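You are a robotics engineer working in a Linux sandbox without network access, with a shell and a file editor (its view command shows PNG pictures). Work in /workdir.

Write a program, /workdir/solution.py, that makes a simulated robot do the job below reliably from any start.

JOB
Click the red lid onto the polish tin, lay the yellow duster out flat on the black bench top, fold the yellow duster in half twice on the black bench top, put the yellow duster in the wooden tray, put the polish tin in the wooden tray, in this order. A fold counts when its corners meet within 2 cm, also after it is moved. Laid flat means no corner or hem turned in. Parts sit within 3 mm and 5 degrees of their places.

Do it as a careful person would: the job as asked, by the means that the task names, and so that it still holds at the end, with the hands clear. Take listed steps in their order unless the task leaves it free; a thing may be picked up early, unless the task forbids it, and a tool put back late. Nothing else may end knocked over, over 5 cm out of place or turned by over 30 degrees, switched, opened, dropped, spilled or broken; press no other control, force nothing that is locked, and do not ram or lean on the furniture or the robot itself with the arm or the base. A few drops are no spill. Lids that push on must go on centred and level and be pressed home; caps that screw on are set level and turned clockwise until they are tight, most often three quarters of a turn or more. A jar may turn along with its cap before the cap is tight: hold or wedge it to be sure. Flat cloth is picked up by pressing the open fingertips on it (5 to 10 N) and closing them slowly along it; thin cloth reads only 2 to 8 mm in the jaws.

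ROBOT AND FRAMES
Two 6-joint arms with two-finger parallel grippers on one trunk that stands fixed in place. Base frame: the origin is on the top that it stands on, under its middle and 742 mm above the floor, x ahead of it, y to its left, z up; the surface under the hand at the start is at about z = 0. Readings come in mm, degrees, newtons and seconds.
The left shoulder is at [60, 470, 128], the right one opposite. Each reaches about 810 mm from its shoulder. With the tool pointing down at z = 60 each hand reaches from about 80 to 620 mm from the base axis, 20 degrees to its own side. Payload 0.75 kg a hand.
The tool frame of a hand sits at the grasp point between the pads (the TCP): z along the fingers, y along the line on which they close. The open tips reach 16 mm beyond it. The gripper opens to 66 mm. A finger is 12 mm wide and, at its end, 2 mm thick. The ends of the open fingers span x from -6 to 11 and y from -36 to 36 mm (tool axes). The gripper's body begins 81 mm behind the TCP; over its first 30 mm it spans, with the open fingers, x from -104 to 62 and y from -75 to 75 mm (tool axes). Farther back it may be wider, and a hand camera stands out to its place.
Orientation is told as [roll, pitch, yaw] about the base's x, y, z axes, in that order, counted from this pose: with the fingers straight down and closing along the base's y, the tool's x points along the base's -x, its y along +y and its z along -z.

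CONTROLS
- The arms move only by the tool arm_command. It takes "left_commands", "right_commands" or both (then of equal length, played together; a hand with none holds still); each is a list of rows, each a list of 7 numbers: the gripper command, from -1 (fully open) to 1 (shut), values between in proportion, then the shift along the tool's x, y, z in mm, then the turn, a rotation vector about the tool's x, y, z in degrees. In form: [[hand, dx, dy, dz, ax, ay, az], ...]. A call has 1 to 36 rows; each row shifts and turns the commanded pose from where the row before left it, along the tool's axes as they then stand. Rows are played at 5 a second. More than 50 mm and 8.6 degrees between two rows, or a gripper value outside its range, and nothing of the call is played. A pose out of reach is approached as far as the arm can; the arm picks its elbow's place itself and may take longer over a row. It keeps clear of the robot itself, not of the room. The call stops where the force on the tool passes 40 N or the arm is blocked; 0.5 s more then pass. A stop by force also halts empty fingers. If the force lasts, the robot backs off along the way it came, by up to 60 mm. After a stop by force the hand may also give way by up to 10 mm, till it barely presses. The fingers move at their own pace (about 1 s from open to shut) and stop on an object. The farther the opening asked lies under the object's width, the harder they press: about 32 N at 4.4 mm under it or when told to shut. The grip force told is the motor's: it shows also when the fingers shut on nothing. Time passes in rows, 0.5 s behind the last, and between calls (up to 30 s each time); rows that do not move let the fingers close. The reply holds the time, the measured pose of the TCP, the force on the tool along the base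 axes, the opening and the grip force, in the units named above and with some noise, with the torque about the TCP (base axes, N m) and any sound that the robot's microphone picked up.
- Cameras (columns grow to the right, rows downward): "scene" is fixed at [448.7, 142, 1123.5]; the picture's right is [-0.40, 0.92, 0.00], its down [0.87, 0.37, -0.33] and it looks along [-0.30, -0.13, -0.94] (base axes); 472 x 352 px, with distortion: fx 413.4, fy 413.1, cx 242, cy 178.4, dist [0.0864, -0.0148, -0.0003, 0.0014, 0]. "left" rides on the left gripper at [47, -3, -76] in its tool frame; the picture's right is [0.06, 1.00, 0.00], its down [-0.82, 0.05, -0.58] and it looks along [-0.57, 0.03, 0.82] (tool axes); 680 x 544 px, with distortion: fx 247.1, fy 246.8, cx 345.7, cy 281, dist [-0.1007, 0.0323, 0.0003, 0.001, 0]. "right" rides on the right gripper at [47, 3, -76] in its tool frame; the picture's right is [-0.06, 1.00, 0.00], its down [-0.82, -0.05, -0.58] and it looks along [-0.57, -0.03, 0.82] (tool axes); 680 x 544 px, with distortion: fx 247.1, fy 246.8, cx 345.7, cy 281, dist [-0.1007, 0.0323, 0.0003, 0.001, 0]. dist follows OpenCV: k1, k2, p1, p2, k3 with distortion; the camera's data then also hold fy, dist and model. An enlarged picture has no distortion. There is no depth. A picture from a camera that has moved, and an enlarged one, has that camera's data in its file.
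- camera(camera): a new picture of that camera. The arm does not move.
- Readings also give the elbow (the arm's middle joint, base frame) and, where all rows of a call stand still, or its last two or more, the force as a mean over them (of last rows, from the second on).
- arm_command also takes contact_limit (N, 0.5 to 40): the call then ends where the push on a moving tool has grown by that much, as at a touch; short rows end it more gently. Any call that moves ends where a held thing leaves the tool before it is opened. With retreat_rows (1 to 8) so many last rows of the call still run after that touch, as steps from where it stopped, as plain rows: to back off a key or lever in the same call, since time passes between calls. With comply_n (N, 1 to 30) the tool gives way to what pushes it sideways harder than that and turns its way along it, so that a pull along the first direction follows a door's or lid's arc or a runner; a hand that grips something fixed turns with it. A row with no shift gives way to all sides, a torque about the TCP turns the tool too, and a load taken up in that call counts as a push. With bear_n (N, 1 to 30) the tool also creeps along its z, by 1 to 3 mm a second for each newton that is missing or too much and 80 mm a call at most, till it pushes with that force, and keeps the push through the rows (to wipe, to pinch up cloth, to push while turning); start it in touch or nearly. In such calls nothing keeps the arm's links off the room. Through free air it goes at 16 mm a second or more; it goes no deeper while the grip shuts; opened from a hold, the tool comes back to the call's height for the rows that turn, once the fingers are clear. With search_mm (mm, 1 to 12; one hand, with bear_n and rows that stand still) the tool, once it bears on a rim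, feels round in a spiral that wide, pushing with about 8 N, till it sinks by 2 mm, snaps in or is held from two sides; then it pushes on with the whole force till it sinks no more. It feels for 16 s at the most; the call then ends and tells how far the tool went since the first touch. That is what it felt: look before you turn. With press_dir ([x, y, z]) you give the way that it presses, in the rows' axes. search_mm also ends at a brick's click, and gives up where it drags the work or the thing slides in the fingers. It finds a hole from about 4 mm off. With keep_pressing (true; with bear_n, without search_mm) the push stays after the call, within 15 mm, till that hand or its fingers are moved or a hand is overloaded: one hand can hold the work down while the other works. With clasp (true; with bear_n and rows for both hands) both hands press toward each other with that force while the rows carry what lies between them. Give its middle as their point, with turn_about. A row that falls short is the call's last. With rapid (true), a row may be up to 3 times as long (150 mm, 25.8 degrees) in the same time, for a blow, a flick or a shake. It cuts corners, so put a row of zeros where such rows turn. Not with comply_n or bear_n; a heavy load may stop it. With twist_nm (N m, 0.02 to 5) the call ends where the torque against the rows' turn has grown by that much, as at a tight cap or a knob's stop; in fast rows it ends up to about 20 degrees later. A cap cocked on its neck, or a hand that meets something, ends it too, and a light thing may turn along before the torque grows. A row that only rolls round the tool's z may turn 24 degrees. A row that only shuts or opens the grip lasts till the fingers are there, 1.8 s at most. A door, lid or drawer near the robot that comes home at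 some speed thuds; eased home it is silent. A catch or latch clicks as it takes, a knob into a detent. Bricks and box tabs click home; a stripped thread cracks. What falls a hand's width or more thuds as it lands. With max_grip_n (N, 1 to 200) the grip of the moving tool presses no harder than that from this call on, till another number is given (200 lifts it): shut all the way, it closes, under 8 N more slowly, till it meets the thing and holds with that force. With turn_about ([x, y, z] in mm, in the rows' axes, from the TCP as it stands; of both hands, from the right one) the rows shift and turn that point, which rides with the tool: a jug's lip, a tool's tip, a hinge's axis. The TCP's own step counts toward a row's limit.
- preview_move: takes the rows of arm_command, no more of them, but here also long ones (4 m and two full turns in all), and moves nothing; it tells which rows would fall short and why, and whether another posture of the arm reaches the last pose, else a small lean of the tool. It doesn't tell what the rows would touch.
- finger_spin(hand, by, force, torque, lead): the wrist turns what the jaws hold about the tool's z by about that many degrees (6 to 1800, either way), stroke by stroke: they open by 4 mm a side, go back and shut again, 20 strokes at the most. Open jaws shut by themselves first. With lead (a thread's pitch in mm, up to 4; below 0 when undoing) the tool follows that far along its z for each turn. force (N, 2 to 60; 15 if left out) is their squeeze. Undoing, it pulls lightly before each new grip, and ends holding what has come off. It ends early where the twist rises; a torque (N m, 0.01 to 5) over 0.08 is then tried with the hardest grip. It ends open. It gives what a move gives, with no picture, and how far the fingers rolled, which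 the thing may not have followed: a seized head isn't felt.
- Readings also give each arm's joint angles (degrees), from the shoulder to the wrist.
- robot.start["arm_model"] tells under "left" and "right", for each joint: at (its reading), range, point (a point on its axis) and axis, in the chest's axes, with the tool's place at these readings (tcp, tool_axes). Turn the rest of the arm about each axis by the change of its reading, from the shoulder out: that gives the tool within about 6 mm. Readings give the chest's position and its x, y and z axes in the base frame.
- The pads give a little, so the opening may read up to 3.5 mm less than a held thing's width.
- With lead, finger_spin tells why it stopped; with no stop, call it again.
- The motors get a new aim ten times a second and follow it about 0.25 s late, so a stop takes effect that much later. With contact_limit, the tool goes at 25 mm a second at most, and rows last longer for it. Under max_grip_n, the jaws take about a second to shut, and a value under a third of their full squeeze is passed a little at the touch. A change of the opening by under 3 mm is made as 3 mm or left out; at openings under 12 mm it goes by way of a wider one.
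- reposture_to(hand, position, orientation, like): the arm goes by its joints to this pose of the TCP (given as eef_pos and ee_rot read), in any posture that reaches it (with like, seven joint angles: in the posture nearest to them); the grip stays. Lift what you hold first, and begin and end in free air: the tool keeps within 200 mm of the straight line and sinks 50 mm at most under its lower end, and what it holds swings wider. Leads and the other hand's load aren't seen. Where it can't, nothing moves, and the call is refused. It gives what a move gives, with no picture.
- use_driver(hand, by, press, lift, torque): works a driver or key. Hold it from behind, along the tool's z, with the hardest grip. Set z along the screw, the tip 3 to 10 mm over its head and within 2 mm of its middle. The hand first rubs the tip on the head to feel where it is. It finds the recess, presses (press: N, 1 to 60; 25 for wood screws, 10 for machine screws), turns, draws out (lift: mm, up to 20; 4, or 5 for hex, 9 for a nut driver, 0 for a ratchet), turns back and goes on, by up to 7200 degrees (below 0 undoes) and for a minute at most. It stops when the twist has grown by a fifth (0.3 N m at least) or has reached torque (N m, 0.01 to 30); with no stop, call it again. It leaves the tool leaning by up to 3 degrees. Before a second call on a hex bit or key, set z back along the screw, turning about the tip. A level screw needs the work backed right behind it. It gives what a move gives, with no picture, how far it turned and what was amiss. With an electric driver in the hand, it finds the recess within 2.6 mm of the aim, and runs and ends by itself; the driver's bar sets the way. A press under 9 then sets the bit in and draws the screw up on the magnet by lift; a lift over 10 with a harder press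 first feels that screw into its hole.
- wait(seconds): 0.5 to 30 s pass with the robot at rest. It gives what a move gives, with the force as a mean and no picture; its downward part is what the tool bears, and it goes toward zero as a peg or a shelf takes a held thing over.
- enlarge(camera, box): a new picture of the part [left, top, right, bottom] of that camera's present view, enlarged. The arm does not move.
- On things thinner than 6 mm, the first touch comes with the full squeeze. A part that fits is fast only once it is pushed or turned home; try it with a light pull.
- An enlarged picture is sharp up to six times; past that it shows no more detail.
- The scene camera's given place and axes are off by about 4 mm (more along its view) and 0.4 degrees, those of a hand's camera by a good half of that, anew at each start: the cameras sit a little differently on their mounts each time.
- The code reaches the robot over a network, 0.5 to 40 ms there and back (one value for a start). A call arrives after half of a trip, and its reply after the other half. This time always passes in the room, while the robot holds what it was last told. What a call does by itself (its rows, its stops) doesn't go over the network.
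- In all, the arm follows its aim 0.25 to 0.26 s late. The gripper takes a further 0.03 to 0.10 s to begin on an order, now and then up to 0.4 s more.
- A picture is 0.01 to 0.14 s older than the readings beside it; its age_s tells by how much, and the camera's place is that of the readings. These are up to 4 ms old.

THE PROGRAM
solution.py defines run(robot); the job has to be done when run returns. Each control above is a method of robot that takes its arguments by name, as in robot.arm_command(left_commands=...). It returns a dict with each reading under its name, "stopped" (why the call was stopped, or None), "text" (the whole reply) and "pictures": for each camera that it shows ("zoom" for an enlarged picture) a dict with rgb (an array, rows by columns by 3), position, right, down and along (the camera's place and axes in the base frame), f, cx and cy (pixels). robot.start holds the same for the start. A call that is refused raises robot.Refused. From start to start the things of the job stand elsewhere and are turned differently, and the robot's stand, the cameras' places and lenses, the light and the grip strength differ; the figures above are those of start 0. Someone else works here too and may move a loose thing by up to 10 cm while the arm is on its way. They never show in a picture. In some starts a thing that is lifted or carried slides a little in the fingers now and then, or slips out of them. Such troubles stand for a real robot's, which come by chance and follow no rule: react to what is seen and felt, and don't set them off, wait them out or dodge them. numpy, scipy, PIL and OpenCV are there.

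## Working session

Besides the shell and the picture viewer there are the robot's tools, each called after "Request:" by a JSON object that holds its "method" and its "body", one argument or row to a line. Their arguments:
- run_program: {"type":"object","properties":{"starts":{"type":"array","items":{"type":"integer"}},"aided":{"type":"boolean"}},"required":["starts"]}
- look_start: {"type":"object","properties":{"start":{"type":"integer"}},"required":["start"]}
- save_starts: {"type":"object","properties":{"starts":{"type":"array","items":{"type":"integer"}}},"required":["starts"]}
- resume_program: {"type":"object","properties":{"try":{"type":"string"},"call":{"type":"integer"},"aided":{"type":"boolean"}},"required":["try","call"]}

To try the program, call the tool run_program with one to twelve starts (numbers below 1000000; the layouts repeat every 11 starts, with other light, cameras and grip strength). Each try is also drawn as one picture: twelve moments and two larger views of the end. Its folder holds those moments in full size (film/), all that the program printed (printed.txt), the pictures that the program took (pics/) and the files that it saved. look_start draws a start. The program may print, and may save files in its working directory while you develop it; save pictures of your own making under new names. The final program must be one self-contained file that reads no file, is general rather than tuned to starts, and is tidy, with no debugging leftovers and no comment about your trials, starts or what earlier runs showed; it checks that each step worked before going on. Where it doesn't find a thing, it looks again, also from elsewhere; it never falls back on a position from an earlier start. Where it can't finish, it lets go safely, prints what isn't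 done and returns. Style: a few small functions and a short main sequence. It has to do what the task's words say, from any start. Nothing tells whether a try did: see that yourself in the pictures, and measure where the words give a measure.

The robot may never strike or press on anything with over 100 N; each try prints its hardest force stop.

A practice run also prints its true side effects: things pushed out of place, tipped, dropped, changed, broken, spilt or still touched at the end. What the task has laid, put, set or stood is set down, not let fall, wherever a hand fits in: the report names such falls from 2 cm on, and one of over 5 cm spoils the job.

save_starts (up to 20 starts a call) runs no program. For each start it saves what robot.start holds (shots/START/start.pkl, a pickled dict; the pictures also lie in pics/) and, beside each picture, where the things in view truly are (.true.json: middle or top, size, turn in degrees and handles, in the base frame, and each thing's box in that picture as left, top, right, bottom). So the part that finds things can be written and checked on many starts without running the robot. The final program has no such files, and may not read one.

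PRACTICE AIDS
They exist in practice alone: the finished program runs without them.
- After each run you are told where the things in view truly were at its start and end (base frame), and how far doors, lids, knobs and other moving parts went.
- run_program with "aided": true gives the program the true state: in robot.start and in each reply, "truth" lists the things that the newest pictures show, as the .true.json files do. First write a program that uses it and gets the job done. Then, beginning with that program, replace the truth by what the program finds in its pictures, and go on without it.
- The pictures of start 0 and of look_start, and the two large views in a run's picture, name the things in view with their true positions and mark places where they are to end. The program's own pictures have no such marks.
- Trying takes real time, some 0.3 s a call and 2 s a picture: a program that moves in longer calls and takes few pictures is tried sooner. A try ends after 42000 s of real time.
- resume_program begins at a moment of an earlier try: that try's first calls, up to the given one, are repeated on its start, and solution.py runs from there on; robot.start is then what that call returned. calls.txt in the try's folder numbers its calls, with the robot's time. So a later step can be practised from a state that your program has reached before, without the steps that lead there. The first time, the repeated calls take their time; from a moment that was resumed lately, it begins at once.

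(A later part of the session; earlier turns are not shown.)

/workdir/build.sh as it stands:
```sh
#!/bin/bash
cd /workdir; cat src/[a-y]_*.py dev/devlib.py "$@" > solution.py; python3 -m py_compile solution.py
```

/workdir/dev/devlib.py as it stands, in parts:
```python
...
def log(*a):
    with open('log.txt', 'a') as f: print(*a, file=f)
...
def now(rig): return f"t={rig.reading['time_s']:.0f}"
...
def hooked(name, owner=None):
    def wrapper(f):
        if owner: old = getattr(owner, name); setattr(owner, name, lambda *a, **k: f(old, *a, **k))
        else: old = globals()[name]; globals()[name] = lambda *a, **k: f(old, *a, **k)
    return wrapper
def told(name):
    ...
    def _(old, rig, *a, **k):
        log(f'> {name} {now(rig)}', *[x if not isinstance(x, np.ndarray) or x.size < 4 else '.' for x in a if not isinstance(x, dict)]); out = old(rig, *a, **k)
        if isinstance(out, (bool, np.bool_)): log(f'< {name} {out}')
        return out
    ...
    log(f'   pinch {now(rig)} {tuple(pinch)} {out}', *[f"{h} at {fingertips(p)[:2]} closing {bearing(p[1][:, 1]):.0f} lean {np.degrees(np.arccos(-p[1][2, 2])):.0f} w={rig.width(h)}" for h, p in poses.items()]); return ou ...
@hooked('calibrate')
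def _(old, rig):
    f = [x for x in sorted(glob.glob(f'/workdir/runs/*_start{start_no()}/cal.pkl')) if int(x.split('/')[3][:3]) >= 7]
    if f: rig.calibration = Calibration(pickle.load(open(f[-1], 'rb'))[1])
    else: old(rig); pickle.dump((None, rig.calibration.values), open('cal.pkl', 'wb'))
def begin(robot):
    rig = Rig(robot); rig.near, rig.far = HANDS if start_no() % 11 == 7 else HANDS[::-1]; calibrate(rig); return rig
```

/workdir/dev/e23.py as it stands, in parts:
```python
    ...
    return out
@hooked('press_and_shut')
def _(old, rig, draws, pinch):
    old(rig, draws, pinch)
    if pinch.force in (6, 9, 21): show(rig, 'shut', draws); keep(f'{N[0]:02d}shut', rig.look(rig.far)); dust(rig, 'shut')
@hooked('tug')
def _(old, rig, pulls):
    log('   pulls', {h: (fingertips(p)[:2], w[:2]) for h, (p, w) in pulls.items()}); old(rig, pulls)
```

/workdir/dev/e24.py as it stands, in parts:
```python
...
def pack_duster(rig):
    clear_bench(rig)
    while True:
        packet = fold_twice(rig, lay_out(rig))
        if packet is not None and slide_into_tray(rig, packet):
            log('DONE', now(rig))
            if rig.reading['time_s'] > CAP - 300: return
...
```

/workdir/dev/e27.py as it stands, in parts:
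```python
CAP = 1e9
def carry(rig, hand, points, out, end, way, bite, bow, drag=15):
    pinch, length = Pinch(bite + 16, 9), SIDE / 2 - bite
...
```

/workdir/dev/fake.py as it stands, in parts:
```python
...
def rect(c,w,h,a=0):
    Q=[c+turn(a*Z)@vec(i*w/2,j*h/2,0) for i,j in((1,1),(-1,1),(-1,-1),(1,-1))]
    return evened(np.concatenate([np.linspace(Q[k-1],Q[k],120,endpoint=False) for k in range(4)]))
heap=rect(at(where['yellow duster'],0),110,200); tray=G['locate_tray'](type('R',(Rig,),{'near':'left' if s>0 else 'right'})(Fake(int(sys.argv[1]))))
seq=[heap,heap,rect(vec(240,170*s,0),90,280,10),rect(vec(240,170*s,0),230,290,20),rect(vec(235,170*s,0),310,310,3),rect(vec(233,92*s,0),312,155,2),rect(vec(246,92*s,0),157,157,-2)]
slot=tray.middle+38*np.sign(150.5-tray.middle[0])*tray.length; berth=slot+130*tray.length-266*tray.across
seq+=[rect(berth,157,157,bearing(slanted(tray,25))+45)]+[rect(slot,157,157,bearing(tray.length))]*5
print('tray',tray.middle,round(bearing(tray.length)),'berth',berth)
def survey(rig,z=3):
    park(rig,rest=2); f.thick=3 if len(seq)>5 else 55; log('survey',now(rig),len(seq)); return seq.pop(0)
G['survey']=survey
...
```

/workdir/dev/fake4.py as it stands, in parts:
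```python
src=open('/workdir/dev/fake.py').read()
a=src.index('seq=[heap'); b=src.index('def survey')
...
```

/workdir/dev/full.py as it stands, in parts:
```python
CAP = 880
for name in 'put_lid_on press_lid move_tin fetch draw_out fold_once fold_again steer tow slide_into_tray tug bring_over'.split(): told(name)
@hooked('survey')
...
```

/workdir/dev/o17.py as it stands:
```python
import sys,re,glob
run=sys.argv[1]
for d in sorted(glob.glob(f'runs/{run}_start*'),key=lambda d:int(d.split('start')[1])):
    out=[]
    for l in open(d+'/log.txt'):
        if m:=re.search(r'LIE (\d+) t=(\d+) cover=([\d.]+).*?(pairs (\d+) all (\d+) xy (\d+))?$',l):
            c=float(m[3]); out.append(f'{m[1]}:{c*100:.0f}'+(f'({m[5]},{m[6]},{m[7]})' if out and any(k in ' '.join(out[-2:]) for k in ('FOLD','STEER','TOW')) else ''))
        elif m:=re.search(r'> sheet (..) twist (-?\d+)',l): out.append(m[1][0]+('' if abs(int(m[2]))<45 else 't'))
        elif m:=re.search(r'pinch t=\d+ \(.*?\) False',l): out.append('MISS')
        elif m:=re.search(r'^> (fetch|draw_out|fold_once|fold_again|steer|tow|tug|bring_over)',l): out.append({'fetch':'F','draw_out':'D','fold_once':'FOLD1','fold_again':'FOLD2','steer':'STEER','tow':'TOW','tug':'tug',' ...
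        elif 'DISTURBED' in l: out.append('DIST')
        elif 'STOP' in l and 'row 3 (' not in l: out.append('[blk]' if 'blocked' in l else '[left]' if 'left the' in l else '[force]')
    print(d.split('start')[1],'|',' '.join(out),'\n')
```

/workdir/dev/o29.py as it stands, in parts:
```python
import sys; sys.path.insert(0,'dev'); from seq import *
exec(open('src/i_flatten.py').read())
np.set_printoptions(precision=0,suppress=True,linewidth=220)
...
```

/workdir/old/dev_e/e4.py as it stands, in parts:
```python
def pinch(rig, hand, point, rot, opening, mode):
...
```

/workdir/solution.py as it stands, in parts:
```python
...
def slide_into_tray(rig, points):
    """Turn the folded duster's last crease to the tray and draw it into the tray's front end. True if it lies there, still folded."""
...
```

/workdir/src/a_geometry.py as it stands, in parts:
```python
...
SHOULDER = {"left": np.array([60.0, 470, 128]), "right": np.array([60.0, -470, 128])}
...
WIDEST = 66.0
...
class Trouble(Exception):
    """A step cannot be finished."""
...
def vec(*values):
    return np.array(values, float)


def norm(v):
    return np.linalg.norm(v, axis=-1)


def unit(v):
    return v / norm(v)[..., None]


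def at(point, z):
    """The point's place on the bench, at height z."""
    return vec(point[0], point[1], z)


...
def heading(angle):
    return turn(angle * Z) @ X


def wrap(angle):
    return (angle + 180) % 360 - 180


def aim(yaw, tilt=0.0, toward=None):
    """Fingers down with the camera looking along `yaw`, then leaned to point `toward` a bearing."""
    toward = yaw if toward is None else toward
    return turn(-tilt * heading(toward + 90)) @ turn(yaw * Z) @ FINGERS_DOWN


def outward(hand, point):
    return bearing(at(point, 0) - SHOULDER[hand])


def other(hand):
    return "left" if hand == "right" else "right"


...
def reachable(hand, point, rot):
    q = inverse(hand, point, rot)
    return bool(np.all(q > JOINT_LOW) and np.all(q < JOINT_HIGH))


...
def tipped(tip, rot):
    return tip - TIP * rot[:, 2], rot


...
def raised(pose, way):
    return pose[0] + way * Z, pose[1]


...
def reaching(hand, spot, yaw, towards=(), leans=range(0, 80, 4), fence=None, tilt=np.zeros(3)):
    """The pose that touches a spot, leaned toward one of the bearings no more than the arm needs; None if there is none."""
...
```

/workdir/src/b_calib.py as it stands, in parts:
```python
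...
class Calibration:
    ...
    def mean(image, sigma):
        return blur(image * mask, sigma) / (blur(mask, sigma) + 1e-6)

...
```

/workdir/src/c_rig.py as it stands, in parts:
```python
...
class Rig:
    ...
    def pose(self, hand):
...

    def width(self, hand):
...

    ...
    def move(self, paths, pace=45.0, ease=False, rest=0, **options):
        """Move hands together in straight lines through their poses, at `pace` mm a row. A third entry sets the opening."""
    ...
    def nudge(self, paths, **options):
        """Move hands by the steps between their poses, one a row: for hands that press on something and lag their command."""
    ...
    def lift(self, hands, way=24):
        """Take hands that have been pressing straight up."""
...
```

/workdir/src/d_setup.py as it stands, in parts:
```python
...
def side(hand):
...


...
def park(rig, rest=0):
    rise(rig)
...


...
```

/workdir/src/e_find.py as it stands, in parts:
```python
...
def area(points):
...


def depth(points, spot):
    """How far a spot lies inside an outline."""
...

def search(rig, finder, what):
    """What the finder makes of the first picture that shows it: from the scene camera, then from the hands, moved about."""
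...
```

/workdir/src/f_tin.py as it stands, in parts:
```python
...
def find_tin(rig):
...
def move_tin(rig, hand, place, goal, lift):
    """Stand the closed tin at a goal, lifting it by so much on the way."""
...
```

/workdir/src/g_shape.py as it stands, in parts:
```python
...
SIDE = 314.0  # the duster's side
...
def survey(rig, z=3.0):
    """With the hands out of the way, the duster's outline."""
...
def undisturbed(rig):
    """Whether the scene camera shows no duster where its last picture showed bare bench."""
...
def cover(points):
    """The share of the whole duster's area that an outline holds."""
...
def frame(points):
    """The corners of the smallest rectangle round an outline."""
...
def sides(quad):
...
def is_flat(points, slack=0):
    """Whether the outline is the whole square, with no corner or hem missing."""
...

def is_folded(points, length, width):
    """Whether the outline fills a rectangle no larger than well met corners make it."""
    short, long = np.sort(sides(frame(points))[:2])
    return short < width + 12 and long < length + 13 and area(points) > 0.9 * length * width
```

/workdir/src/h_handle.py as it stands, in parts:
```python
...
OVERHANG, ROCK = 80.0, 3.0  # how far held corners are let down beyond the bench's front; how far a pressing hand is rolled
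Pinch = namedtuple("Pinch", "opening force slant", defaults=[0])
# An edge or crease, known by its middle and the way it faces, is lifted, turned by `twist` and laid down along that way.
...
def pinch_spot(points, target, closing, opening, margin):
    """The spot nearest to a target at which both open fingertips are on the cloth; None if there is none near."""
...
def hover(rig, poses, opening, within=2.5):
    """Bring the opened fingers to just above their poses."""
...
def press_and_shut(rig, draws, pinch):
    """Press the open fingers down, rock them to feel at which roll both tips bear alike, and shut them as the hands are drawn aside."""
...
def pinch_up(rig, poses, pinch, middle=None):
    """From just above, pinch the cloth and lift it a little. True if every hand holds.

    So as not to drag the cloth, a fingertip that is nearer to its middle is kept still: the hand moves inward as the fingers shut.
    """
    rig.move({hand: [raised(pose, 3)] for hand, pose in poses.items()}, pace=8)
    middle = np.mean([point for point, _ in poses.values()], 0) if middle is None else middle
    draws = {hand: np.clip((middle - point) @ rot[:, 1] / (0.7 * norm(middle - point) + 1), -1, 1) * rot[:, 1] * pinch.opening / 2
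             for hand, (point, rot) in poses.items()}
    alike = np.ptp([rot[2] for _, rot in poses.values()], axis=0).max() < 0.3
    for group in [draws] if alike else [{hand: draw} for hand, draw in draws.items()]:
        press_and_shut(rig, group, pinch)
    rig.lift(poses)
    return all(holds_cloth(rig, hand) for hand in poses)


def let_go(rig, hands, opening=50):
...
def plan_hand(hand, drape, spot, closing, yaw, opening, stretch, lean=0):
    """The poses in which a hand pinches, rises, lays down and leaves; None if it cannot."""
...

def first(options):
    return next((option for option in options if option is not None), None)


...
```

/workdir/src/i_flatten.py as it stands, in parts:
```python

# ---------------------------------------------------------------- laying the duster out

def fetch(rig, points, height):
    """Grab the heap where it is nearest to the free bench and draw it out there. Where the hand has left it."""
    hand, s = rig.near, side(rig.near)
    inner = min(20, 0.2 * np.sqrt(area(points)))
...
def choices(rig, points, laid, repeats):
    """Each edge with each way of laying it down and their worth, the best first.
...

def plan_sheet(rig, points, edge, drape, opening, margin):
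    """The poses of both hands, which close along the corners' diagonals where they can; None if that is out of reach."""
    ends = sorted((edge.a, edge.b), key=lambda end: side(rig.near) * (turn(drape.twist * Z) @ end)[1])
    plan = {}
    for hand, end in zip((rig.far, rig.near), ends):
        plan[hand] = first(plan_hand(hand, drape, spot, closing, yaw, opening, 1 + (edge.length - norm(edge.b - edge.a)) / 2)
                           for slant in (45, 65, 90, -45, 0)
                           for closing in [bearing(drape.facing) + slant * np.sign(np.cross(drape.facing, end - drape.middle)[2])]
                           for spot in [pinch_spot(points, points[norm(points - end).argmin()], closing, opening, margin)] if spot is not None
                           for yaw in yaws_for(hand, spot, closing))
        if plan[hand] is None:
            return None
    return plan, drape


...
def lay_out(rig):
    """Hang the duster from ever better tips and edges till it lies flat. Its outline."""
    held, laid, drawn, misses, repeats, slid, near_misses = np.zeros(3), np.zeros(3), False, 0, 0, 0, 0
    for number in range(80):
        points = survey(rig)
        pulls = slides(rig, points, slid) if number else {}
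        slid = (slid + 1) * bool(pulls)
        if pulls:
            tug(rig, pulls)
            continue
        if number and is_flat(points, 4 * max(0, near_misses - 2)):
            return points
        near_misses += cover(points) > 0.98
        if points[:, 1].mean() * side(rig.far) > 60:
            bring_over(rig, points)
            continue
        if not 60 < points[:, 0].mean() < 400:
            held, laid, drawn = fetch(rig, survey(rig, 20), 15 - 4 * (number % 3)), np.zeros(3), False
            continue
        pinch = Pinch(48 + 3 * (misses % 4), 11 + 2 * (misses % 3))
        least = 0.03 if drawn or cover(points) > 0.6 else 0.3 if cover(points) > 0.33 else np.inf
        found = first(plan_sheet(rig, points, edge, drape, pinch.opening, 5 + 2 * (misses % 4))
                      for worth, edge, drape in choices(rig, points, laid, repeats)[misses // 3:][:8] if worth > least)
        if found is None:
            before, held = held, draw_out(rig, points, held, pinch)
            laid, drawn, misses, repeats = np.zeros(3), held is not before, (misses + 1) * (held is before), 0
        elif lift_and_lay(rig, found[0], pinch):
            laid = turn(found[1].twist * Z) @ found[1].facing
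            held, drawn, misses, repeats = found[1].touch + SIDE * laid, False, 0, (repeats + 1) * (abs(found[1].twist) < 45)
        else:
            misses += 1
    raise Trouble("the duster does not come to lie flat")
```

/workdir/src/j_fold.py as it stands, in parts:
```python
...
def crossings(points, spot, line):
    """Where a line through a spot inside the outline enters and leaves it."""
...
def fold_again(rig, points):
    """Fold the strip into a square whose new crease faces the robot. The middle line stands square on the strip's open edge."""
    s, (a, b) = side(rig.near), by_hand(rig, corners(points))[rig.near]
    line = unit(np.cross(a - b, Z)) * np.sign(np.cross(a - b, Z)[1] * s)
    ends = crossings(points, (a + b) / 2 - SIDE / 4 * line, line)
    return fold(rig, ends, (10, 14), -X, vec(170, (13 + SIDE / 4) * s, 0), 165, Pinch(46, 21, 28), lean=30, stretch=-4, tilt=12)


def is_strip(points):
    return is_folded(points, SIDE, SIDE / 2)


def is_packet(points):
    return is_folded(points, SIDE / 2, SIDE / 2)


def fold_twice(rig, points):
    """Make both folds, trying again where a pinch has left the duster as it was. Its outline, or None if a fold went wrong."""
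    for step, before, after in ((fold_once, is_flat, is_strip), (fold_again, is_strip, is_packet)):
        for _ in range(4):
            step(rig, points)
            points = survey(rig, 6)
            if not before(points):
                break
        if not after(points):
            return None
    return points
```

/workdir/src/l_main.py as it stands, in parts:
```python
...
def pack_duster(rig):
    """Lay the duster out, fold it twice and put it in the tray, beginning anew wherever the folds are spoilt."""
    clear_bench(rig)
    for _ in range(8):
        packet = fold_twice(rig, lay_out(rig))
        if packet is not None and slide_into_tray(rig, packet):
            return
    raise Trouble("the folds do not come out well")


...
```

View /tmp/pk.png

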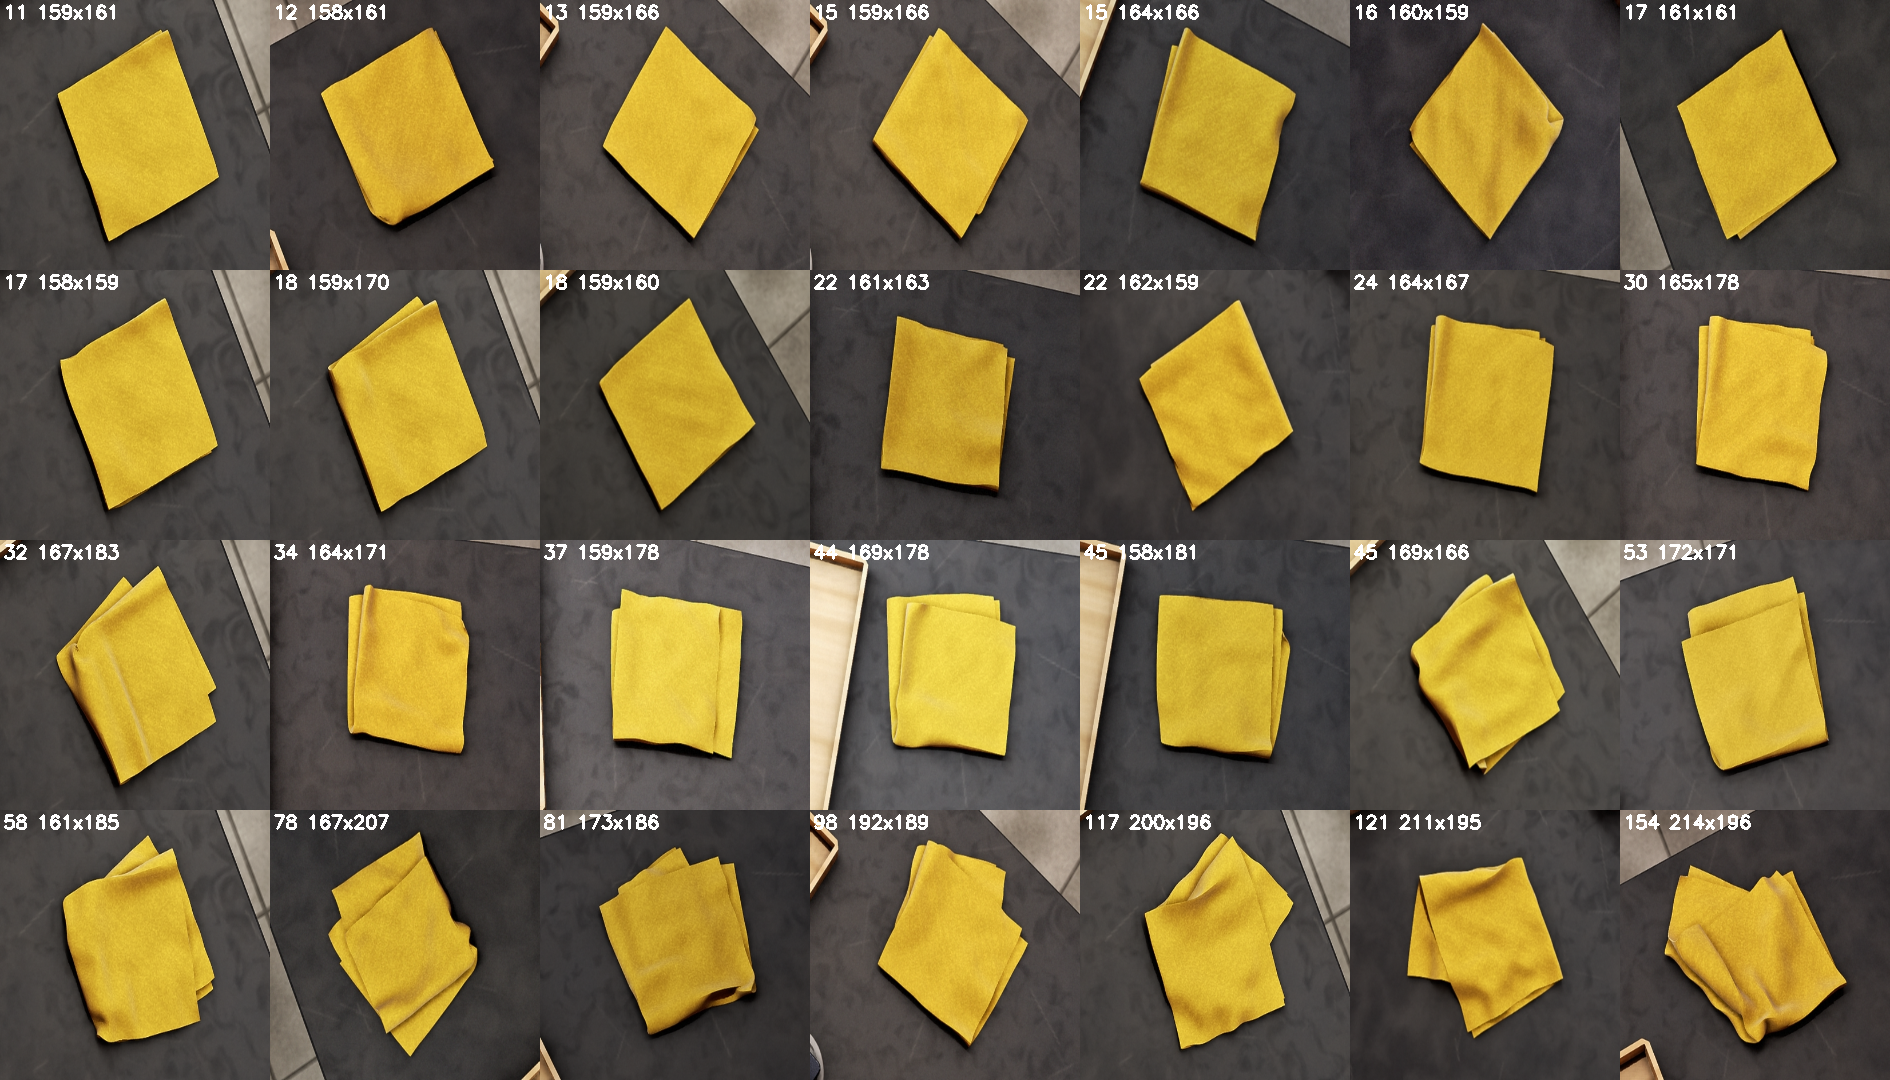

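```bash
cd /workdir; cat dev/ed.py; cp -r src old/src_048
cat > src/k_tray.py <<'EOF'


# ---------------------------------------------------------------- the tray

FLOOR, INNER = 6.0, vec(153, 113)  # the height of the tray's floor, and half its inner length and width
Tray = namedtuple("Tray", "middle length across")  # `length` points ahead, `across` away from where the duster is folded
SCOOP, BITE = Pinch(46, 9), 30.0  # the folded duster is held so far from its last crease
# The way of the hand that holds it, on the bench and then over the tray: how far toward the crease, how high, and its tilt.
ASCENT = (SCOOP.opening / 2, 3, 6), (0, 45, 0), (-25, 110, 0), (-45, 184, 0)
DESCENT = (0, 178, -20), (0, 145, -20), (20, 117, -20), (64, 102, -20), (111, 57, -12), (132, 28, -4), (142, 11, 0), (156, 14, 0), (156, 80, 0)
SQUEEZE = 22.0  # how much farther than the walls allow the duster is pushed into the tray's corner


def locate_tray(rig):
    park(rig)
    middle, angle = search(rig, find_tray, "tray")
    length = heading(angle) * np.sign(heading(angle)[0])
    return Tray(middle, length, np.cross(length, Z) * side(rig.near))


def room_in(tray, points):
    """How far the outermost of the points lies inside the tray's walls."""
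    return (INNER - np.abs((points - tray.middle) @ np.column_stack([tray.length, tray.across]))).min()


def side_toward(points, way):
    """The way in which that side of a square outline faces which is turned most nearly to a given way."""
    box = frame(points)
    return max(unit(box - np.roll(box, 1, 0)), key=lambda normal: normal @ way)


def slide(rig, hand, start, goal):
    """Press the open fingers on the folded duster and slide it to a goal. True if it was still there."""
    rot, count = aim(outward(hand, goal)), int(norm(goal - start) / 12) + 2
    path = [tipped(start + share * (goal - start) + 4 * Z, rot) for share in np.r_[0, 0, 0, 0, np.linspace(0, 1, count), 1, 1]]
    if not (reachable(hand, *path[0]) and reachable(hand, *path[-1])):
        raise Trouble("the folded duster is out of reach")
    hover(rig, {hand: raised(path[0], 8)}, WIDEST, 6)
    there = undisturbed(rig)
    if there:
        rig.move({hand: [path[0]]}, pace=8)
        rig.nudge({hand: path}, bear_n=5)
    rig.lift([hand], 60)
    return there


def plan_hoist(hand, points, crease, tray):
    """The poses in which a hand lifts the duster by the middle of its last crease and lays it into the tray; None if it cannot."""
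    held = crossings(points, frame(points).mean(0), crease)[1] - BITE * crease
    touch, twist = at(tray.middle + (INNER[0] - 25) * tray.length, FLOOR), wrap(bearing(-tray.length) - bearing(crease))
    stops = [(place + ahead * way + z * Z, turned, tilt * np.cross(Z, way))
             for place, way, turned, course in ((held, crease, 0, ASCENT), (touch, -tray.length, twist, DESCENT)) for ahead, z, tilt in course]
    plans = ([reaching(hand, place, yaw + turned, (toward + turned,), (lean,), None, tilt) for place, turned, tilt in stops]
             for lean in range(0, 28, 3) for yaw in yaws_for(hand, held, bearing(crease)) for toward in (yaw, yaw + 180))
    return first(poses for poses in plans if all(poses))


def hoist(rig, hand, poses, middle):
    """Hold all four layers down with one fingertip, gather the crease against it, let the duster hang and lay it down."""
    hover(rig, {hand: raised(poses[0], 6)}, SCOOP.opening, 1.5)
    over = len(ASCENT) + 2
    if undisturbed(rig) and pinch_up(rig, {hand: poses[0]}, SCOOP, middle) and rig.move({hand: poses[1:over]}, pace=22, rest=3):
        rig.move({hand: poses[over:-2]}, pace=18)
        rig.move({hand: [(*pose, 38) for pose in poses[-2:]]}, pace=8)
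    else:
        let_go(rig, [hand])


def square_up(rig, points, tray):
    """Push the duster's loose corners into the tray's corner, whose walls even the layers. True if it was still there."""
    ways = np.array([tray.length, -tray.across])
    start = at(frame(points).mean(0) - 34 * ways.sum(0), FLOOR)
    return slide(rig, rig.far, start, start + (INNER + SQUEEZE - ((points - tray.middle) @ ways.T).max(0)) @ ways)


def put_in_tray(rig, points):
    """Lay the folded duster into the front end of the tray. True if it lies there, still folded."""
    crease, squared_up = -X, False
    for _ in range(8):
        tray, middle, crease = locate_tray(rig), frame(points).mean(0), side_toward(points, crease)
        if squared_up and room_in(tray, points) > -12:
            return True
        if room_in(tray, middle) > 30:
            squared_up = square_up(rig, points, tray)
        elif poses := plan_hoist(rig.far, points, crease, tray):
            hoist(rig, rig.far, poses, middle)
        else:
            slide(rig, rig.near, middle, vec(240, 70 * side(rig.near), 0))
        points = survey(rig, 10)
        if not is_packet(points, 30 if squared_up else 14 + leniency(rig)):
            break
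    return False


def pack_tin(rig):
    """Stand the tin in the free end of the tray; the near hand first passes it to where the far one can reach it."""
    for _ in range(8):
        tray, tin, points = locate_tray(rig), find_tin(rig), survey(rig, 10)
        if room_in(tray, tin) > 22:
            return
        if norm((tin - SHOULDER[rig.far])[:2]) < 565:
            places = [tray.middle + along * tray.length + across * tray.across for along in (-108, 108) for across in (-45, 0, 45)]
            move_tin(rig, rig.far, tin, at(min(places, key=lambda place: depth(points, place)), FLOOR), 44)
        else:
            move_tin(rig, rig.near, tin, vec(260, 25 * side(rig.near), 0), 12)
    raise Trouble("the tin is not in the tray")
EOF
python3 - <<'EOF'
def sub(f,a,b):
    s=open('src/'+f).read(); assert s.count(a)==1,(f,a,s.count(a)); open('src/'+f,'w').write(s.replace(a,b))
sub('g_shape.py','''def is_folded(points, length, width):
    """Whether the outline fills a rectangle no larger than well met corners make it."""
    short, long = np.sort(sides(frame(points))[:2])
    return short < width + 12 and long < length + 13 and area(points) > 0.9 * length * width
''','''def is_folded(points, length, width, slack=0):
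    """Whether the outline fills a rectangle no larger than well met corners make it."""
    excess = np.sort(sides(frame(points))[:2]) - (width, length)
    return np.abs(excess).max() < 14 + slack and excess.sum() < 16.5 + slack and area(points) > (0.9 - slack / 200) * length * width
''')
sub('j_fold.py','''def is_strip(points):
    return is_folded(points, SIDE, SIDE / 2)


def is_packet(points):
    return is_folded(points, SIDE / 2, SIDE / 2)
''','''def is_strip(points, slack):
    return is_folded(points, SIDE, SIDE / 2, slack)


def is_packet(points, slack):
    return is_folded(points, SIDE / 2, SIDE / 2, slack)


def leniency(rig):
    """How many mm more a folded outline may measure as the time for beginning anew runs out."""
    return np.interp(rig.reading["time_s"], (PATIENCE - 500, PATIENCE - 100), (0, 16))
''')
sub('j_fold.py','''            if not before(points):
                break
        if not after(points):''','''            if not before(points, 12):
                break
        if not after(points, leniency(rig)):''')
sub('j_fold.py','Pinch(46, 21, 28)','Pinch(46, 21, 28, 2.95)')
sub('h_handle.py','''Pinch = namedtuple("Pinch", "opening force slant", defaults=[0])''','''Pinch = namedtuple("Pinch", "opening force slant thickness", defaults=[0, 0])  # `thickness`: what the jaws read with all layers in them''')
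sub('h_handle.py','''    for group in [draws] if alike else [{hand: draw} for hand, draw in draws.items()]:
        press_and_shut(rig, group, pinch)
''','''    for group in [draws] if alike else [{hand: draw} for hand, draw in draws.items()]:
        for wider in (0, 5, 10):
            if group:
                press_and_shut(rig, group, pinch._replace(opening=pinch.opening + wider))
            group = {hand: np.zeros(3) for hand in group if rig.width(hand) < pinch.thickness}
''')
sub('h_handle.py','''    So as not to drag the cloth, a fingertip that is nearer to its middle is kept still: the hand moves inward as the fingers shut.
''','''    So as not to drag the cloth, a fingertip that is nearer to its middle is kept still: the hand moves inward as the fingers shut.
    A hand that has missed a layer smooths the cloth out again by opening, and pinches once more.
''')
sub('h_handle.py','''def first(options):
    return next((option for option in options if option is not None), None)
''','''def first(options, shunned=lambda option: False):
    """The first option that is there, a shunned one only if there is no other."""
    spare = None
    for option in filter(None, options):
        if not shunned(option):
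            return option
        spare = spare or option
    return spare
''')
sub('i_flatten.py','''def plan_sheet(rig''','''def awkward(poses):
    """Whether a hand would have to pinch leaning at the back of the bench, where its hold is least sure."""
    point, rot = poses[0]
    return point[0] < 155 and rot[2, 2] > -0.945


def plan_sheet(rig''')
sub('i_flatten.py','''        plan[hand] = first(plan_hand(hand, drape, spot, closing, yaw, opening, 1 + (edge.length - norm(edge.b - edge.a)) / 2)
                           for slant in (45, 65, 90, -45, 0)
                           for closing in [bearing(drape.facing) + slant * np.sign(np.cross(drape.facing, end - drape.middle)[2])]
                           for spot in [pinch_spot(points, points[norm(points - end).argmin()], closing, opening, margin)] if spot is not None
                           for yaw in yaws_for(hand, spot, closing))
''','''        options = (plan_hand(hand, drape, spot, closing, yaw, opening, 1 + (edge.length - norm(edge.b - edge.a)) / 2)
                   for slant in (45, 65, 90, -45, 0)
                   for closing in [bearing(drape.facing) + slant * np.sign(np.cross(drape.facing, end - drape.middle)[2])]
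                   for spot in [pinch_spot(points, points[norm(points - end).argmin()], closing, opening, margin)] if spot is not None
                   for yaw in yaws_for(hand, spot, closing))
        plan[hand] = first(options, awkward)
''')
sub('i_flatten.py','''        found = first(plan_sheet(rig, points, edge, drape, pinch.opening, 5 + 2 * (misses % 4))
                      for worth, edge, drape in choices(rig, points, laid, repeats)[misses // 3:][:8] if worth > least)
''','''        plans = (plan_sheet(rig, points, edge, drape, pinch.opening, 5 + 2 * (misses % 4))
                 for worth, edge, drape in choices(rig, points, laid, repeats)[misses // 3:][:8] if worth > least)
        found = first(plans, lambda option: misses and any(map(awkward, option[0].values())))
''')
sub('i_flatten.py','is_flat(points, 4 * max(0, near_misses - 2))','is_flat(points, 12 * min(near_misses, 1))')
sub('i_flatten.py','''    for number in range(80):
        points = survey(rig)''','''    for number in takewhile(lambda _: rig.reading["time_s"] < PATIENCE, count()):
        points = survey(rig)''')
sub('i_flatten.py','''raise Trouble("the duster does not come to lie flat")''','''raise Trouble("the time for laying the duster out is up")''')
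sub('i_flatten.py','''# ---------------------------------------------------------------- laying the duster out
''','''# ---------------------------------------------------------------- laying the duster out

PATIENCE = 1400.0  # after so many seconds the duster is not laid out any more

''')
sub('l_main.py','''    for _ in range(8):
        packet = fold_twice(rig, lay_out(rig))
        if packet is not None and slide_into_tray(rig, packet):
            return
    raise Trouble("the folds do not come out well")''','''    while True:
        packet = fold_twice(rig, lay_out(rig))
        if packet is not None and put_in_tray(rig, packet):
            return''')
EOF
sed -n 1,22p src/a_geometry.py; grep -n "first(" src/*.py | cut -c1-140; grep -n "count" src/*.py | cut -c1-150
```

```text
def sub(f,a,b):
    s=open(f).read(); assert s.count(a)==1,(f,a,s.count(a)); open(f,'w').write(s.replace(a,b))
def cut(f,a,b,new):
    s=open(f).read(); i=s.index(a); j=s.index(b,i) if b else len(s); open(f,'w').write(s[:i]+new+s[j:])
"""Close the polish tin, lay the duster out, fold it twice and put both in the tray.

Lengths are in mm, angles in degrees and places in the base frame, with the bench top at z = 0.
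A pose is a pair (point, rotation matrix) of a hand's tool.
"""
from collections import namedtuple
from itertools import permutations

import cv2
import numpy as np
from scipy.ndimage import gaussian_filter1d, maximum_filter1d
from scipy.optimize import least_squares
from scipy.spatial.transform import Rotation

HANDS = ("left", "right")
SHOULDER = {"left": np.array([60.0, 470, 128]), "right": np.array([60.0, -470, 128])}
UPPER_ARM, FOREARM, TOOL = np.array([60.0, 0, 300]), np.array([0.0, 0, 300]), 200.0
JOINT_LOW, JOINT_HIGH = (-165, -95, 36, -165, -95, -160), (165, 66, 168, 165, 118, 160)
X, Y, Z = np.eye(3)
FINGERS_DOWN = np.diag([-1.0, 1, -1])
FLANGE = np.array([[0.0, 0, 1], [0, 1, 0], [-1, 0, 0]])
TIP = 16.0  # the fingertips reach this far beyond the tool point
src/h_handle.py:142:        poses.append(first(reaching(hand, tip, yaw + twist + slack, towards, range(lean, 64, 4), (middle, out), tilt * d
src/h_handle.py:154:def first(options, shunned=lambda option: False):
src/i_flatten.py:15:    pose = first(pose for lean in range(24, 60, 4) for pose in [tipped(at(spot, height), aim(yaw, lean, toward))] if rea
src/i_flatten.py:40:    pose = first(poses)
src/i_flatten.py:94:        plan[hand] = first(options, awkward)
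src/i_flatten.py:117:    return first(((point, rot), way) for point, rot in poses
src/i_flatten.py:200:        found = first(plans, lambda option: misses and any(map(awkward, option[0].values())))
src/j_fold.py:14:    plan = {hand: first(plan_hand(hand, drape, spot, bearing(ahead), yaw, pinch.opening, stretch, lean)
src/k_tray.py:55:    return first(poses for poses in plans if all(poses))
src/a_geometry.py:223:    count, labels, stats, _ = cv2.connectedComponentsWithStats(mask.astype(np.uint8))
src/a_geometry.py:224:    return [labels == i for i in sorted(range(1, count), key=lambda i: -stats[i, 4]) if stats[i, 4] >= least]
src/b_calib.py:123:    return calibration, {camera: agreeing.count(camera) for camera in (*HANDS, "scene")}
src/g_shape.py:6:Edge = namedtuple("Edge", "worth a b length")  # a stretch of the outline, counter-clockwise from a to b
src/g_shape.py:11:    """An outline made counter-clockwise and smooth, with a point every 2 mm."""
src/i_flatten.py:180:    for number in takewhile(lambda _: rig.reading["time_s"] < PATIENCE, count()):
src/k_tray.py:34:    rot, count = aim(outward(hand, goal)), int(norm(goal - start) / 12) + 2
src/k_tray.py:35:    path = [tipped(start + share * (goal - start) + 4 * Z, rot) for share in np.r_[0, 0, 0, 0, np.linspace(0, 1, count), 1, 1]]
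```

```bash
cd /workdir; python3 - <<'EOF'
def sub(f,a,b):
    s=open('src/'+f).read(); assert s.count(a)==1,(f,a,s.count(a)); open('src/'+f,'w').write(s.replace(a,b))
sub('a_geometry.py','from itertools import permutations','from itertools import count, permutations')
sub('a_geometry.py','''    count, labels, stats, _ = cv2''','''    total, labels, stats, _ = cv2''')
sub('a_geometry.py','range(1, count)','range(1, total)')
sub('k_tray.py','rot, count = aim','rot, steps = aim'); sub('k_tray.py','np.linspace(0, 1, count)','np.linspace(0, 1, steps)')
sub('i_flatten.py','takewhile(lambda _: rig.reading["time_s"] < PATIENCE, count())','count()')
sub('i_flatten.py','''    raise Trouble("the time for laying the duster out is up")
''','')
sub('i_flatten.py','''        near_misses += cover(points) > 0.98
''','''        if rig.reading["time_s"] > PATIENCE:
            raise Trouble("the time for laying the duster out is up")
        near_misses += cover(points) > 0.98
''')
s=open('dev/devlib.py').read()
a=s.index("@hooked('calibrate')"); b=s.index("def begin")
open('dev/devlib_cached.py','w').write(s)
open('dev/devlib.py','w').write(s[:a]+'''@hooked('calibrate')
def _(old, rig):
    old(rig); pickle.dump((None, rig.calibration.values), open('cal.pkl', 'wb'))
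'''+s[b:])
open('dev/cached.py','w').write(s[a:b])
s=open('dev/full.py').read()
s=s.replace("CAP = 880\n","CAP = 1e9\n").replace("steer tow slide_into_tray","slide hoist square_up put_in_tray")
s+='''@hooked('press_and_shut')
def _(old, rig, draws, pinch):
    old(rig, draws, pinch)
    if pinch.thickness: log('   shut', now(rig), pinch.opening, {h: rig.width(h) for h in draws})
@hooked('nudge', Rig)
def _(old, rig, paths, **k):
    old(rig, paths, **k)
    if k == {'bear_n': 5}: log('   slid, off by', *[rig.pose(h)[0] - p[-1][0] for h, p in paths.items()])
'''
open('dev/full.py','w').write(s)
open('dev/e28.py','w').write('''PATIENCE = 800.0
def leniency(rig): return 12
@hooked('put_in_tray')
def _(old, rig, points):
    global SQUEEZE
    out = old(rig, points)
    if out:
        points = survey(rig, 10); SQUEEZE = 34.0; square_up(rig, points, locate_tray(rig)); survey(rig, 10)
    return out
''')
s=open('dev/fake.py').read()
a=s.index("slot=tray.middle"); b=s.index("def survey")
s=s[:a]+'''seq+=[rect(tray.middle+35*tray.length,157,157,bearing(tray.length))]+[rect(tray.middle+78*tray.length-37*tray.across,150,150,bearing(tray.length))]*7
'''+s[b:].replace("len(seq)>5","len(seq)>7")
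open('dev/fake.py','w').write(s)
s=open('dev/o17.py').read()
s=s.replace("steer|tow|","slide|hoist|square_up|").replace("'steer':'STEER','tow':'TOW'","'slide':'','hoist':'HOIST','square_up':'JOG'").replace("('FOLD','STEER','TOW')","('FOLD','HOIST','JOG')").replace("out[-2:]","out[-3:]")
s=s.replace("        elif 'DISTURBED'","        elif m:=re.search(r'shut t=\\d+ (\\d+) (.*)',l): out.append('<'+' '.join(a[0]+b for a,b in re.findall(r\"(left|right)': ([\\d.]+)\",m[2]))+'>')\n        elif 'DISTURBED'")
open('dev/o17.py','w').write(s)
EOF
./build.sh dev/full.py dev/e28.py; for n in 0 1 2 3 4 5 6 7 8 9 10; do (python3 dev/fake.py $n > /tmp/dry$n.txt 2>&1 &) ; done; sleep 45; for n in 0 1 2 3 4 5 6 7 8 9 10; do echo "== $n"; cat /tmp/dry$n.txt | cut -c1-200; grep -A1 -E "> hoist" /tmp/dry_start$n/log.txt | tail -1; done; cat /tmp/dry_start2/log.txt | tail -42
```

```text
== 0
       [ 0.9, -0. , -0.4],
== 1
       [ 0.9, -0. , -0.4],
== 2
       [ 0.9, -0. , -0.4],
== 3
       [ 0.9, -0. , -0.4],
== 4
       [ 0.9, -0. , -0.4],
== 5
       [ 0.9, -0. , -0.4],
== 6
       [ 0.9, -0. , -0.4],
== 7
       [-0.9,  0. ,  0.4],
== 8
       [ 0.9, -0. , -0.4],
== 9
       [ 0.9, -0. , -0.4],
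== 10
       [ 0.9, -0. , -0.4],
   pinch t=162 (46, 21, 28, 2.95) True left at [231.2 -33.5] closing 2 lean 30 w=3 right at [ 235.1 -146.5] closing -178 lean 30 w=3
   duster hang w=[3, 3]
< fold_again True
survey t=176 9
> put_in_tray t=176 .
   tray [210. 214.   0.] -4 None
> hoist t=176 left [(array([174.7, -90.2,  22.3]), array([[ 0.1,  1. ,  0.1],
       [ 0.9, -0. , -0.4],
       [-0.4,  0.1, -0.9]])), (array([197.5, -91. ,  64.2]), array([[ 0. ,  1. , -0. ],
       [ 0.9, -0. , -0.4],
       [-0.4, -0. , -0.9]])), (array([222.5, -91.9, 129.2]), array([[ 0. ,  1. , -0. ],
       [ 0.9, -0. , -0.4],
       [-0.4, -0. , -0.9]])), (array([242.5, -92.6, 203.2]), array([[ 0. ,  1. , -0. ],
       [ 0.9, -0. , -0.4],
       [-0.4, -0. , -0.9]])), (array([337. , 204.4, 203.8]), array([[-0.1,  0.9, -0.3],
       [ 0.9, -0.1, -0.3],
       [-0.3, -0.3, -0.9]])), (array([337. , 204.4, 170.8]), array([[-0.1,  0.9, -0.3],
       [ 0.9, -0.1, -0.3],
       [-0.3, -0.3, -0.9]])), (array([317. , 205.8, 142.8]), array([[-0.1,  0.9, -0.3],
       [ 0.9, -0.1, -0.3],
       [-0.3, -0.3, -0.9]])), (array([273.2, 208.9, 127.8]), array([[-0.1,  0.9, -0.3],
       [ 0.9, -0.1, -0.3],
       [-0.3, -0.3, -0.9]])), (array([226.5, 212.1,  82.5]), array([[-0. ,  1. , -0.2],
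       [ 0.9, -0.1, -0.3],
       [-0.4, -0.2, -0.9]])), (array([205.8, 213.6,  53.3]), array([[ 0. ,  1. , -0.1],
       [ 0.9, -0.1, -0.4],
       [-0.4, -0.1, -0.9]])), (array([196. , 214.3,  36.2]), array([[ 0.1,  1. , -0. ],
       [ 0.9, -0.1, -0.4],
       [-0.4, -0. , -0.9]])), (array([182. , 215.2,  39.2]), array([[ 0.1,  1. , -0. ],
       [ 0.9, -0.1, -0.4],
       [-0.4, -0. , -0.9]])), (array([182. , 215.2, 105.2]), array([[ 0.1,  1. , -0. ],
       [ 0.9, -0.1, -0.4],
       [-0.4, -0. , -0.9]]))] [246. -92.   0.]
   pinch t=188 (46, 9, 0, 0) True left at [176.1 -96. ] closing -2 lean 22 w=3
survey t=203 8
   tray [210. 214.   0.] -4 None
> square_up t=203 . Tray(middle=array([210., 214.,   0.]), length=array([ 1. , -0.1, -0. ]), across=array([ 0.1,  1. , -0. ]))
> slide t=203 left [213.4 247.8   6. ] [270.8 187.2   6. ]
   slid, off by [-0.  0. -0.]
< slide True
< square_up True
survey t=214 7
```

```bash
cd /workdir; cat /tmp/dry2.txt; python3 - <<'EOF'
def sub(f,a,b):
    s=open(f).read(); assert s.count(a)==1,(f,a,s.count(a)); open(f,'w').write(s.replace(a,b))
sub('src/k_tray.py','(-25, 110, 0), (-45, 184, 0)','(-12, 110, 0), (-12, 180, 0)')
sub('src/j_fold.py','vec(170, (13 + SIDE / 4) * s, 0)','vec(170, 68 * s, 0)')
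sub('dev/fake.py','rect(vec(246,92*s,0),157,157,-2)','rect(vec(252,70*s,0),157,157,-2)')
sub('dev/devlib.py','if not isinstance(x, dict)]','if not isinstance(x, (dict, list, Tray))]')
EOF
./build.sh dev/full.py dev/e28.py; nproc; time (for n in 0 1 2 3 4 5 6 7 8 9 10; do OMP_NUM_THREADS=1 OPENBLAS_NUM_THREADS=1 python3 dev/fake.py $n > /tmp/dry$n.txt 2>&1 & done; wait); for n in 0 1 2 3 4 5 6 7 8 9 10; do echo "== $n"; cat /tmp/dry$n.txt | cut -c1-200; grep -A1 -E "> hoist" /tmp/dry_start$n/log.txt | tail -1; done
```

```text
t 139.0 left TRUNK [ 87.  -43.2  28.4]
time 259 calls 146 left 1
2
== 0
t 133.6 left TRUNK [ 87.  -43.2  28.4]
time 253 calls 146 left 1
   pinch t=182 (46, 9, 0, 0) True left at [182.3 -71.3] closing -2 lean 13 w=3
== 1
t 135.2 left TRUNK [ 87.  -43.2  28.4]
time 255 calls 146 left 1
   pinch t=184 (46, 9, 0, 0) True left at [182.3 -71.3] closing -2 lean 13 w=3
== 2
t 139.0 left TRUNK [ 87.  -43.2  28.4]
time 258 calls 146 left 1
   pinch t=187 (46, 9, 0, 0) True left at [182.3 -71.3] closing -2 lean 13 w=3
== 3
t 136.0 left TRUNK [ 87.  -43.2  28.4]
time 257 calls 146 left 1
   pinch t=184 (46, 9, 0, 0) True left at [182.3 -71.3] closing -2 lean 13 w=3
== 4
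t 137.2 left TRUNK [ 87.  -43.2  28.4]
time 257 calls 146 left 1
   pinch t=186 (46, 9, 0, 0) True left at [182.3 -71.3] closing -2 lean 13 w=3
== 5
t 119.5 left TRUNK [ 87.  -43.2  28.4]
time 239 calls 135 left 1
   pinch t=168 (46, 9, 0, 0) True left at [182.3 -71.3] closing -2 lean 13 w=3
== 6
t 136.0 left TRUNK [ 87.  -43.2  28.4]
time 257 calls 146 left 1
   pinch t=184 (46, 9, 0, 0) True left at [182.3 -71.3] closing -2 lean 13 w=3
== 7
t 139.2 right TRUNK [87.  43.2 28.4]
time 259 calls 146 left 1
   pinch t=188 (46, 9, 0, 0) True right at [182.5  76.2] closing 178 lean 13 w=3
== 8
t 133.2 left TRUNK [ 87.  -43.2  28.4]
time 253 calls 146 left 1
   pinch t=182 (46, 9, 0, 0) True left at [182.3 -71.3] closing -2 lean 13 w=3
== 9
t 134.8 left TRUNK [ 87.  -43.2  28.4]
time 254 calls 146 left 1
   pinch t=183 (46, 9, 0, 0) True left at [182.3 -71.3] closing -2 lean 13 w=3
== 10
t 136.0 left TRUNK [ 87.  -43.2  28.4]
time 255 calls 146 left 1
   pinch t=184 (46, 9, 0, 0) True left at [182.3 -71.3] closing -2 lean 13 w=3
real	1m14.844s
user	2m20.302s
sys	0m3.871s
```

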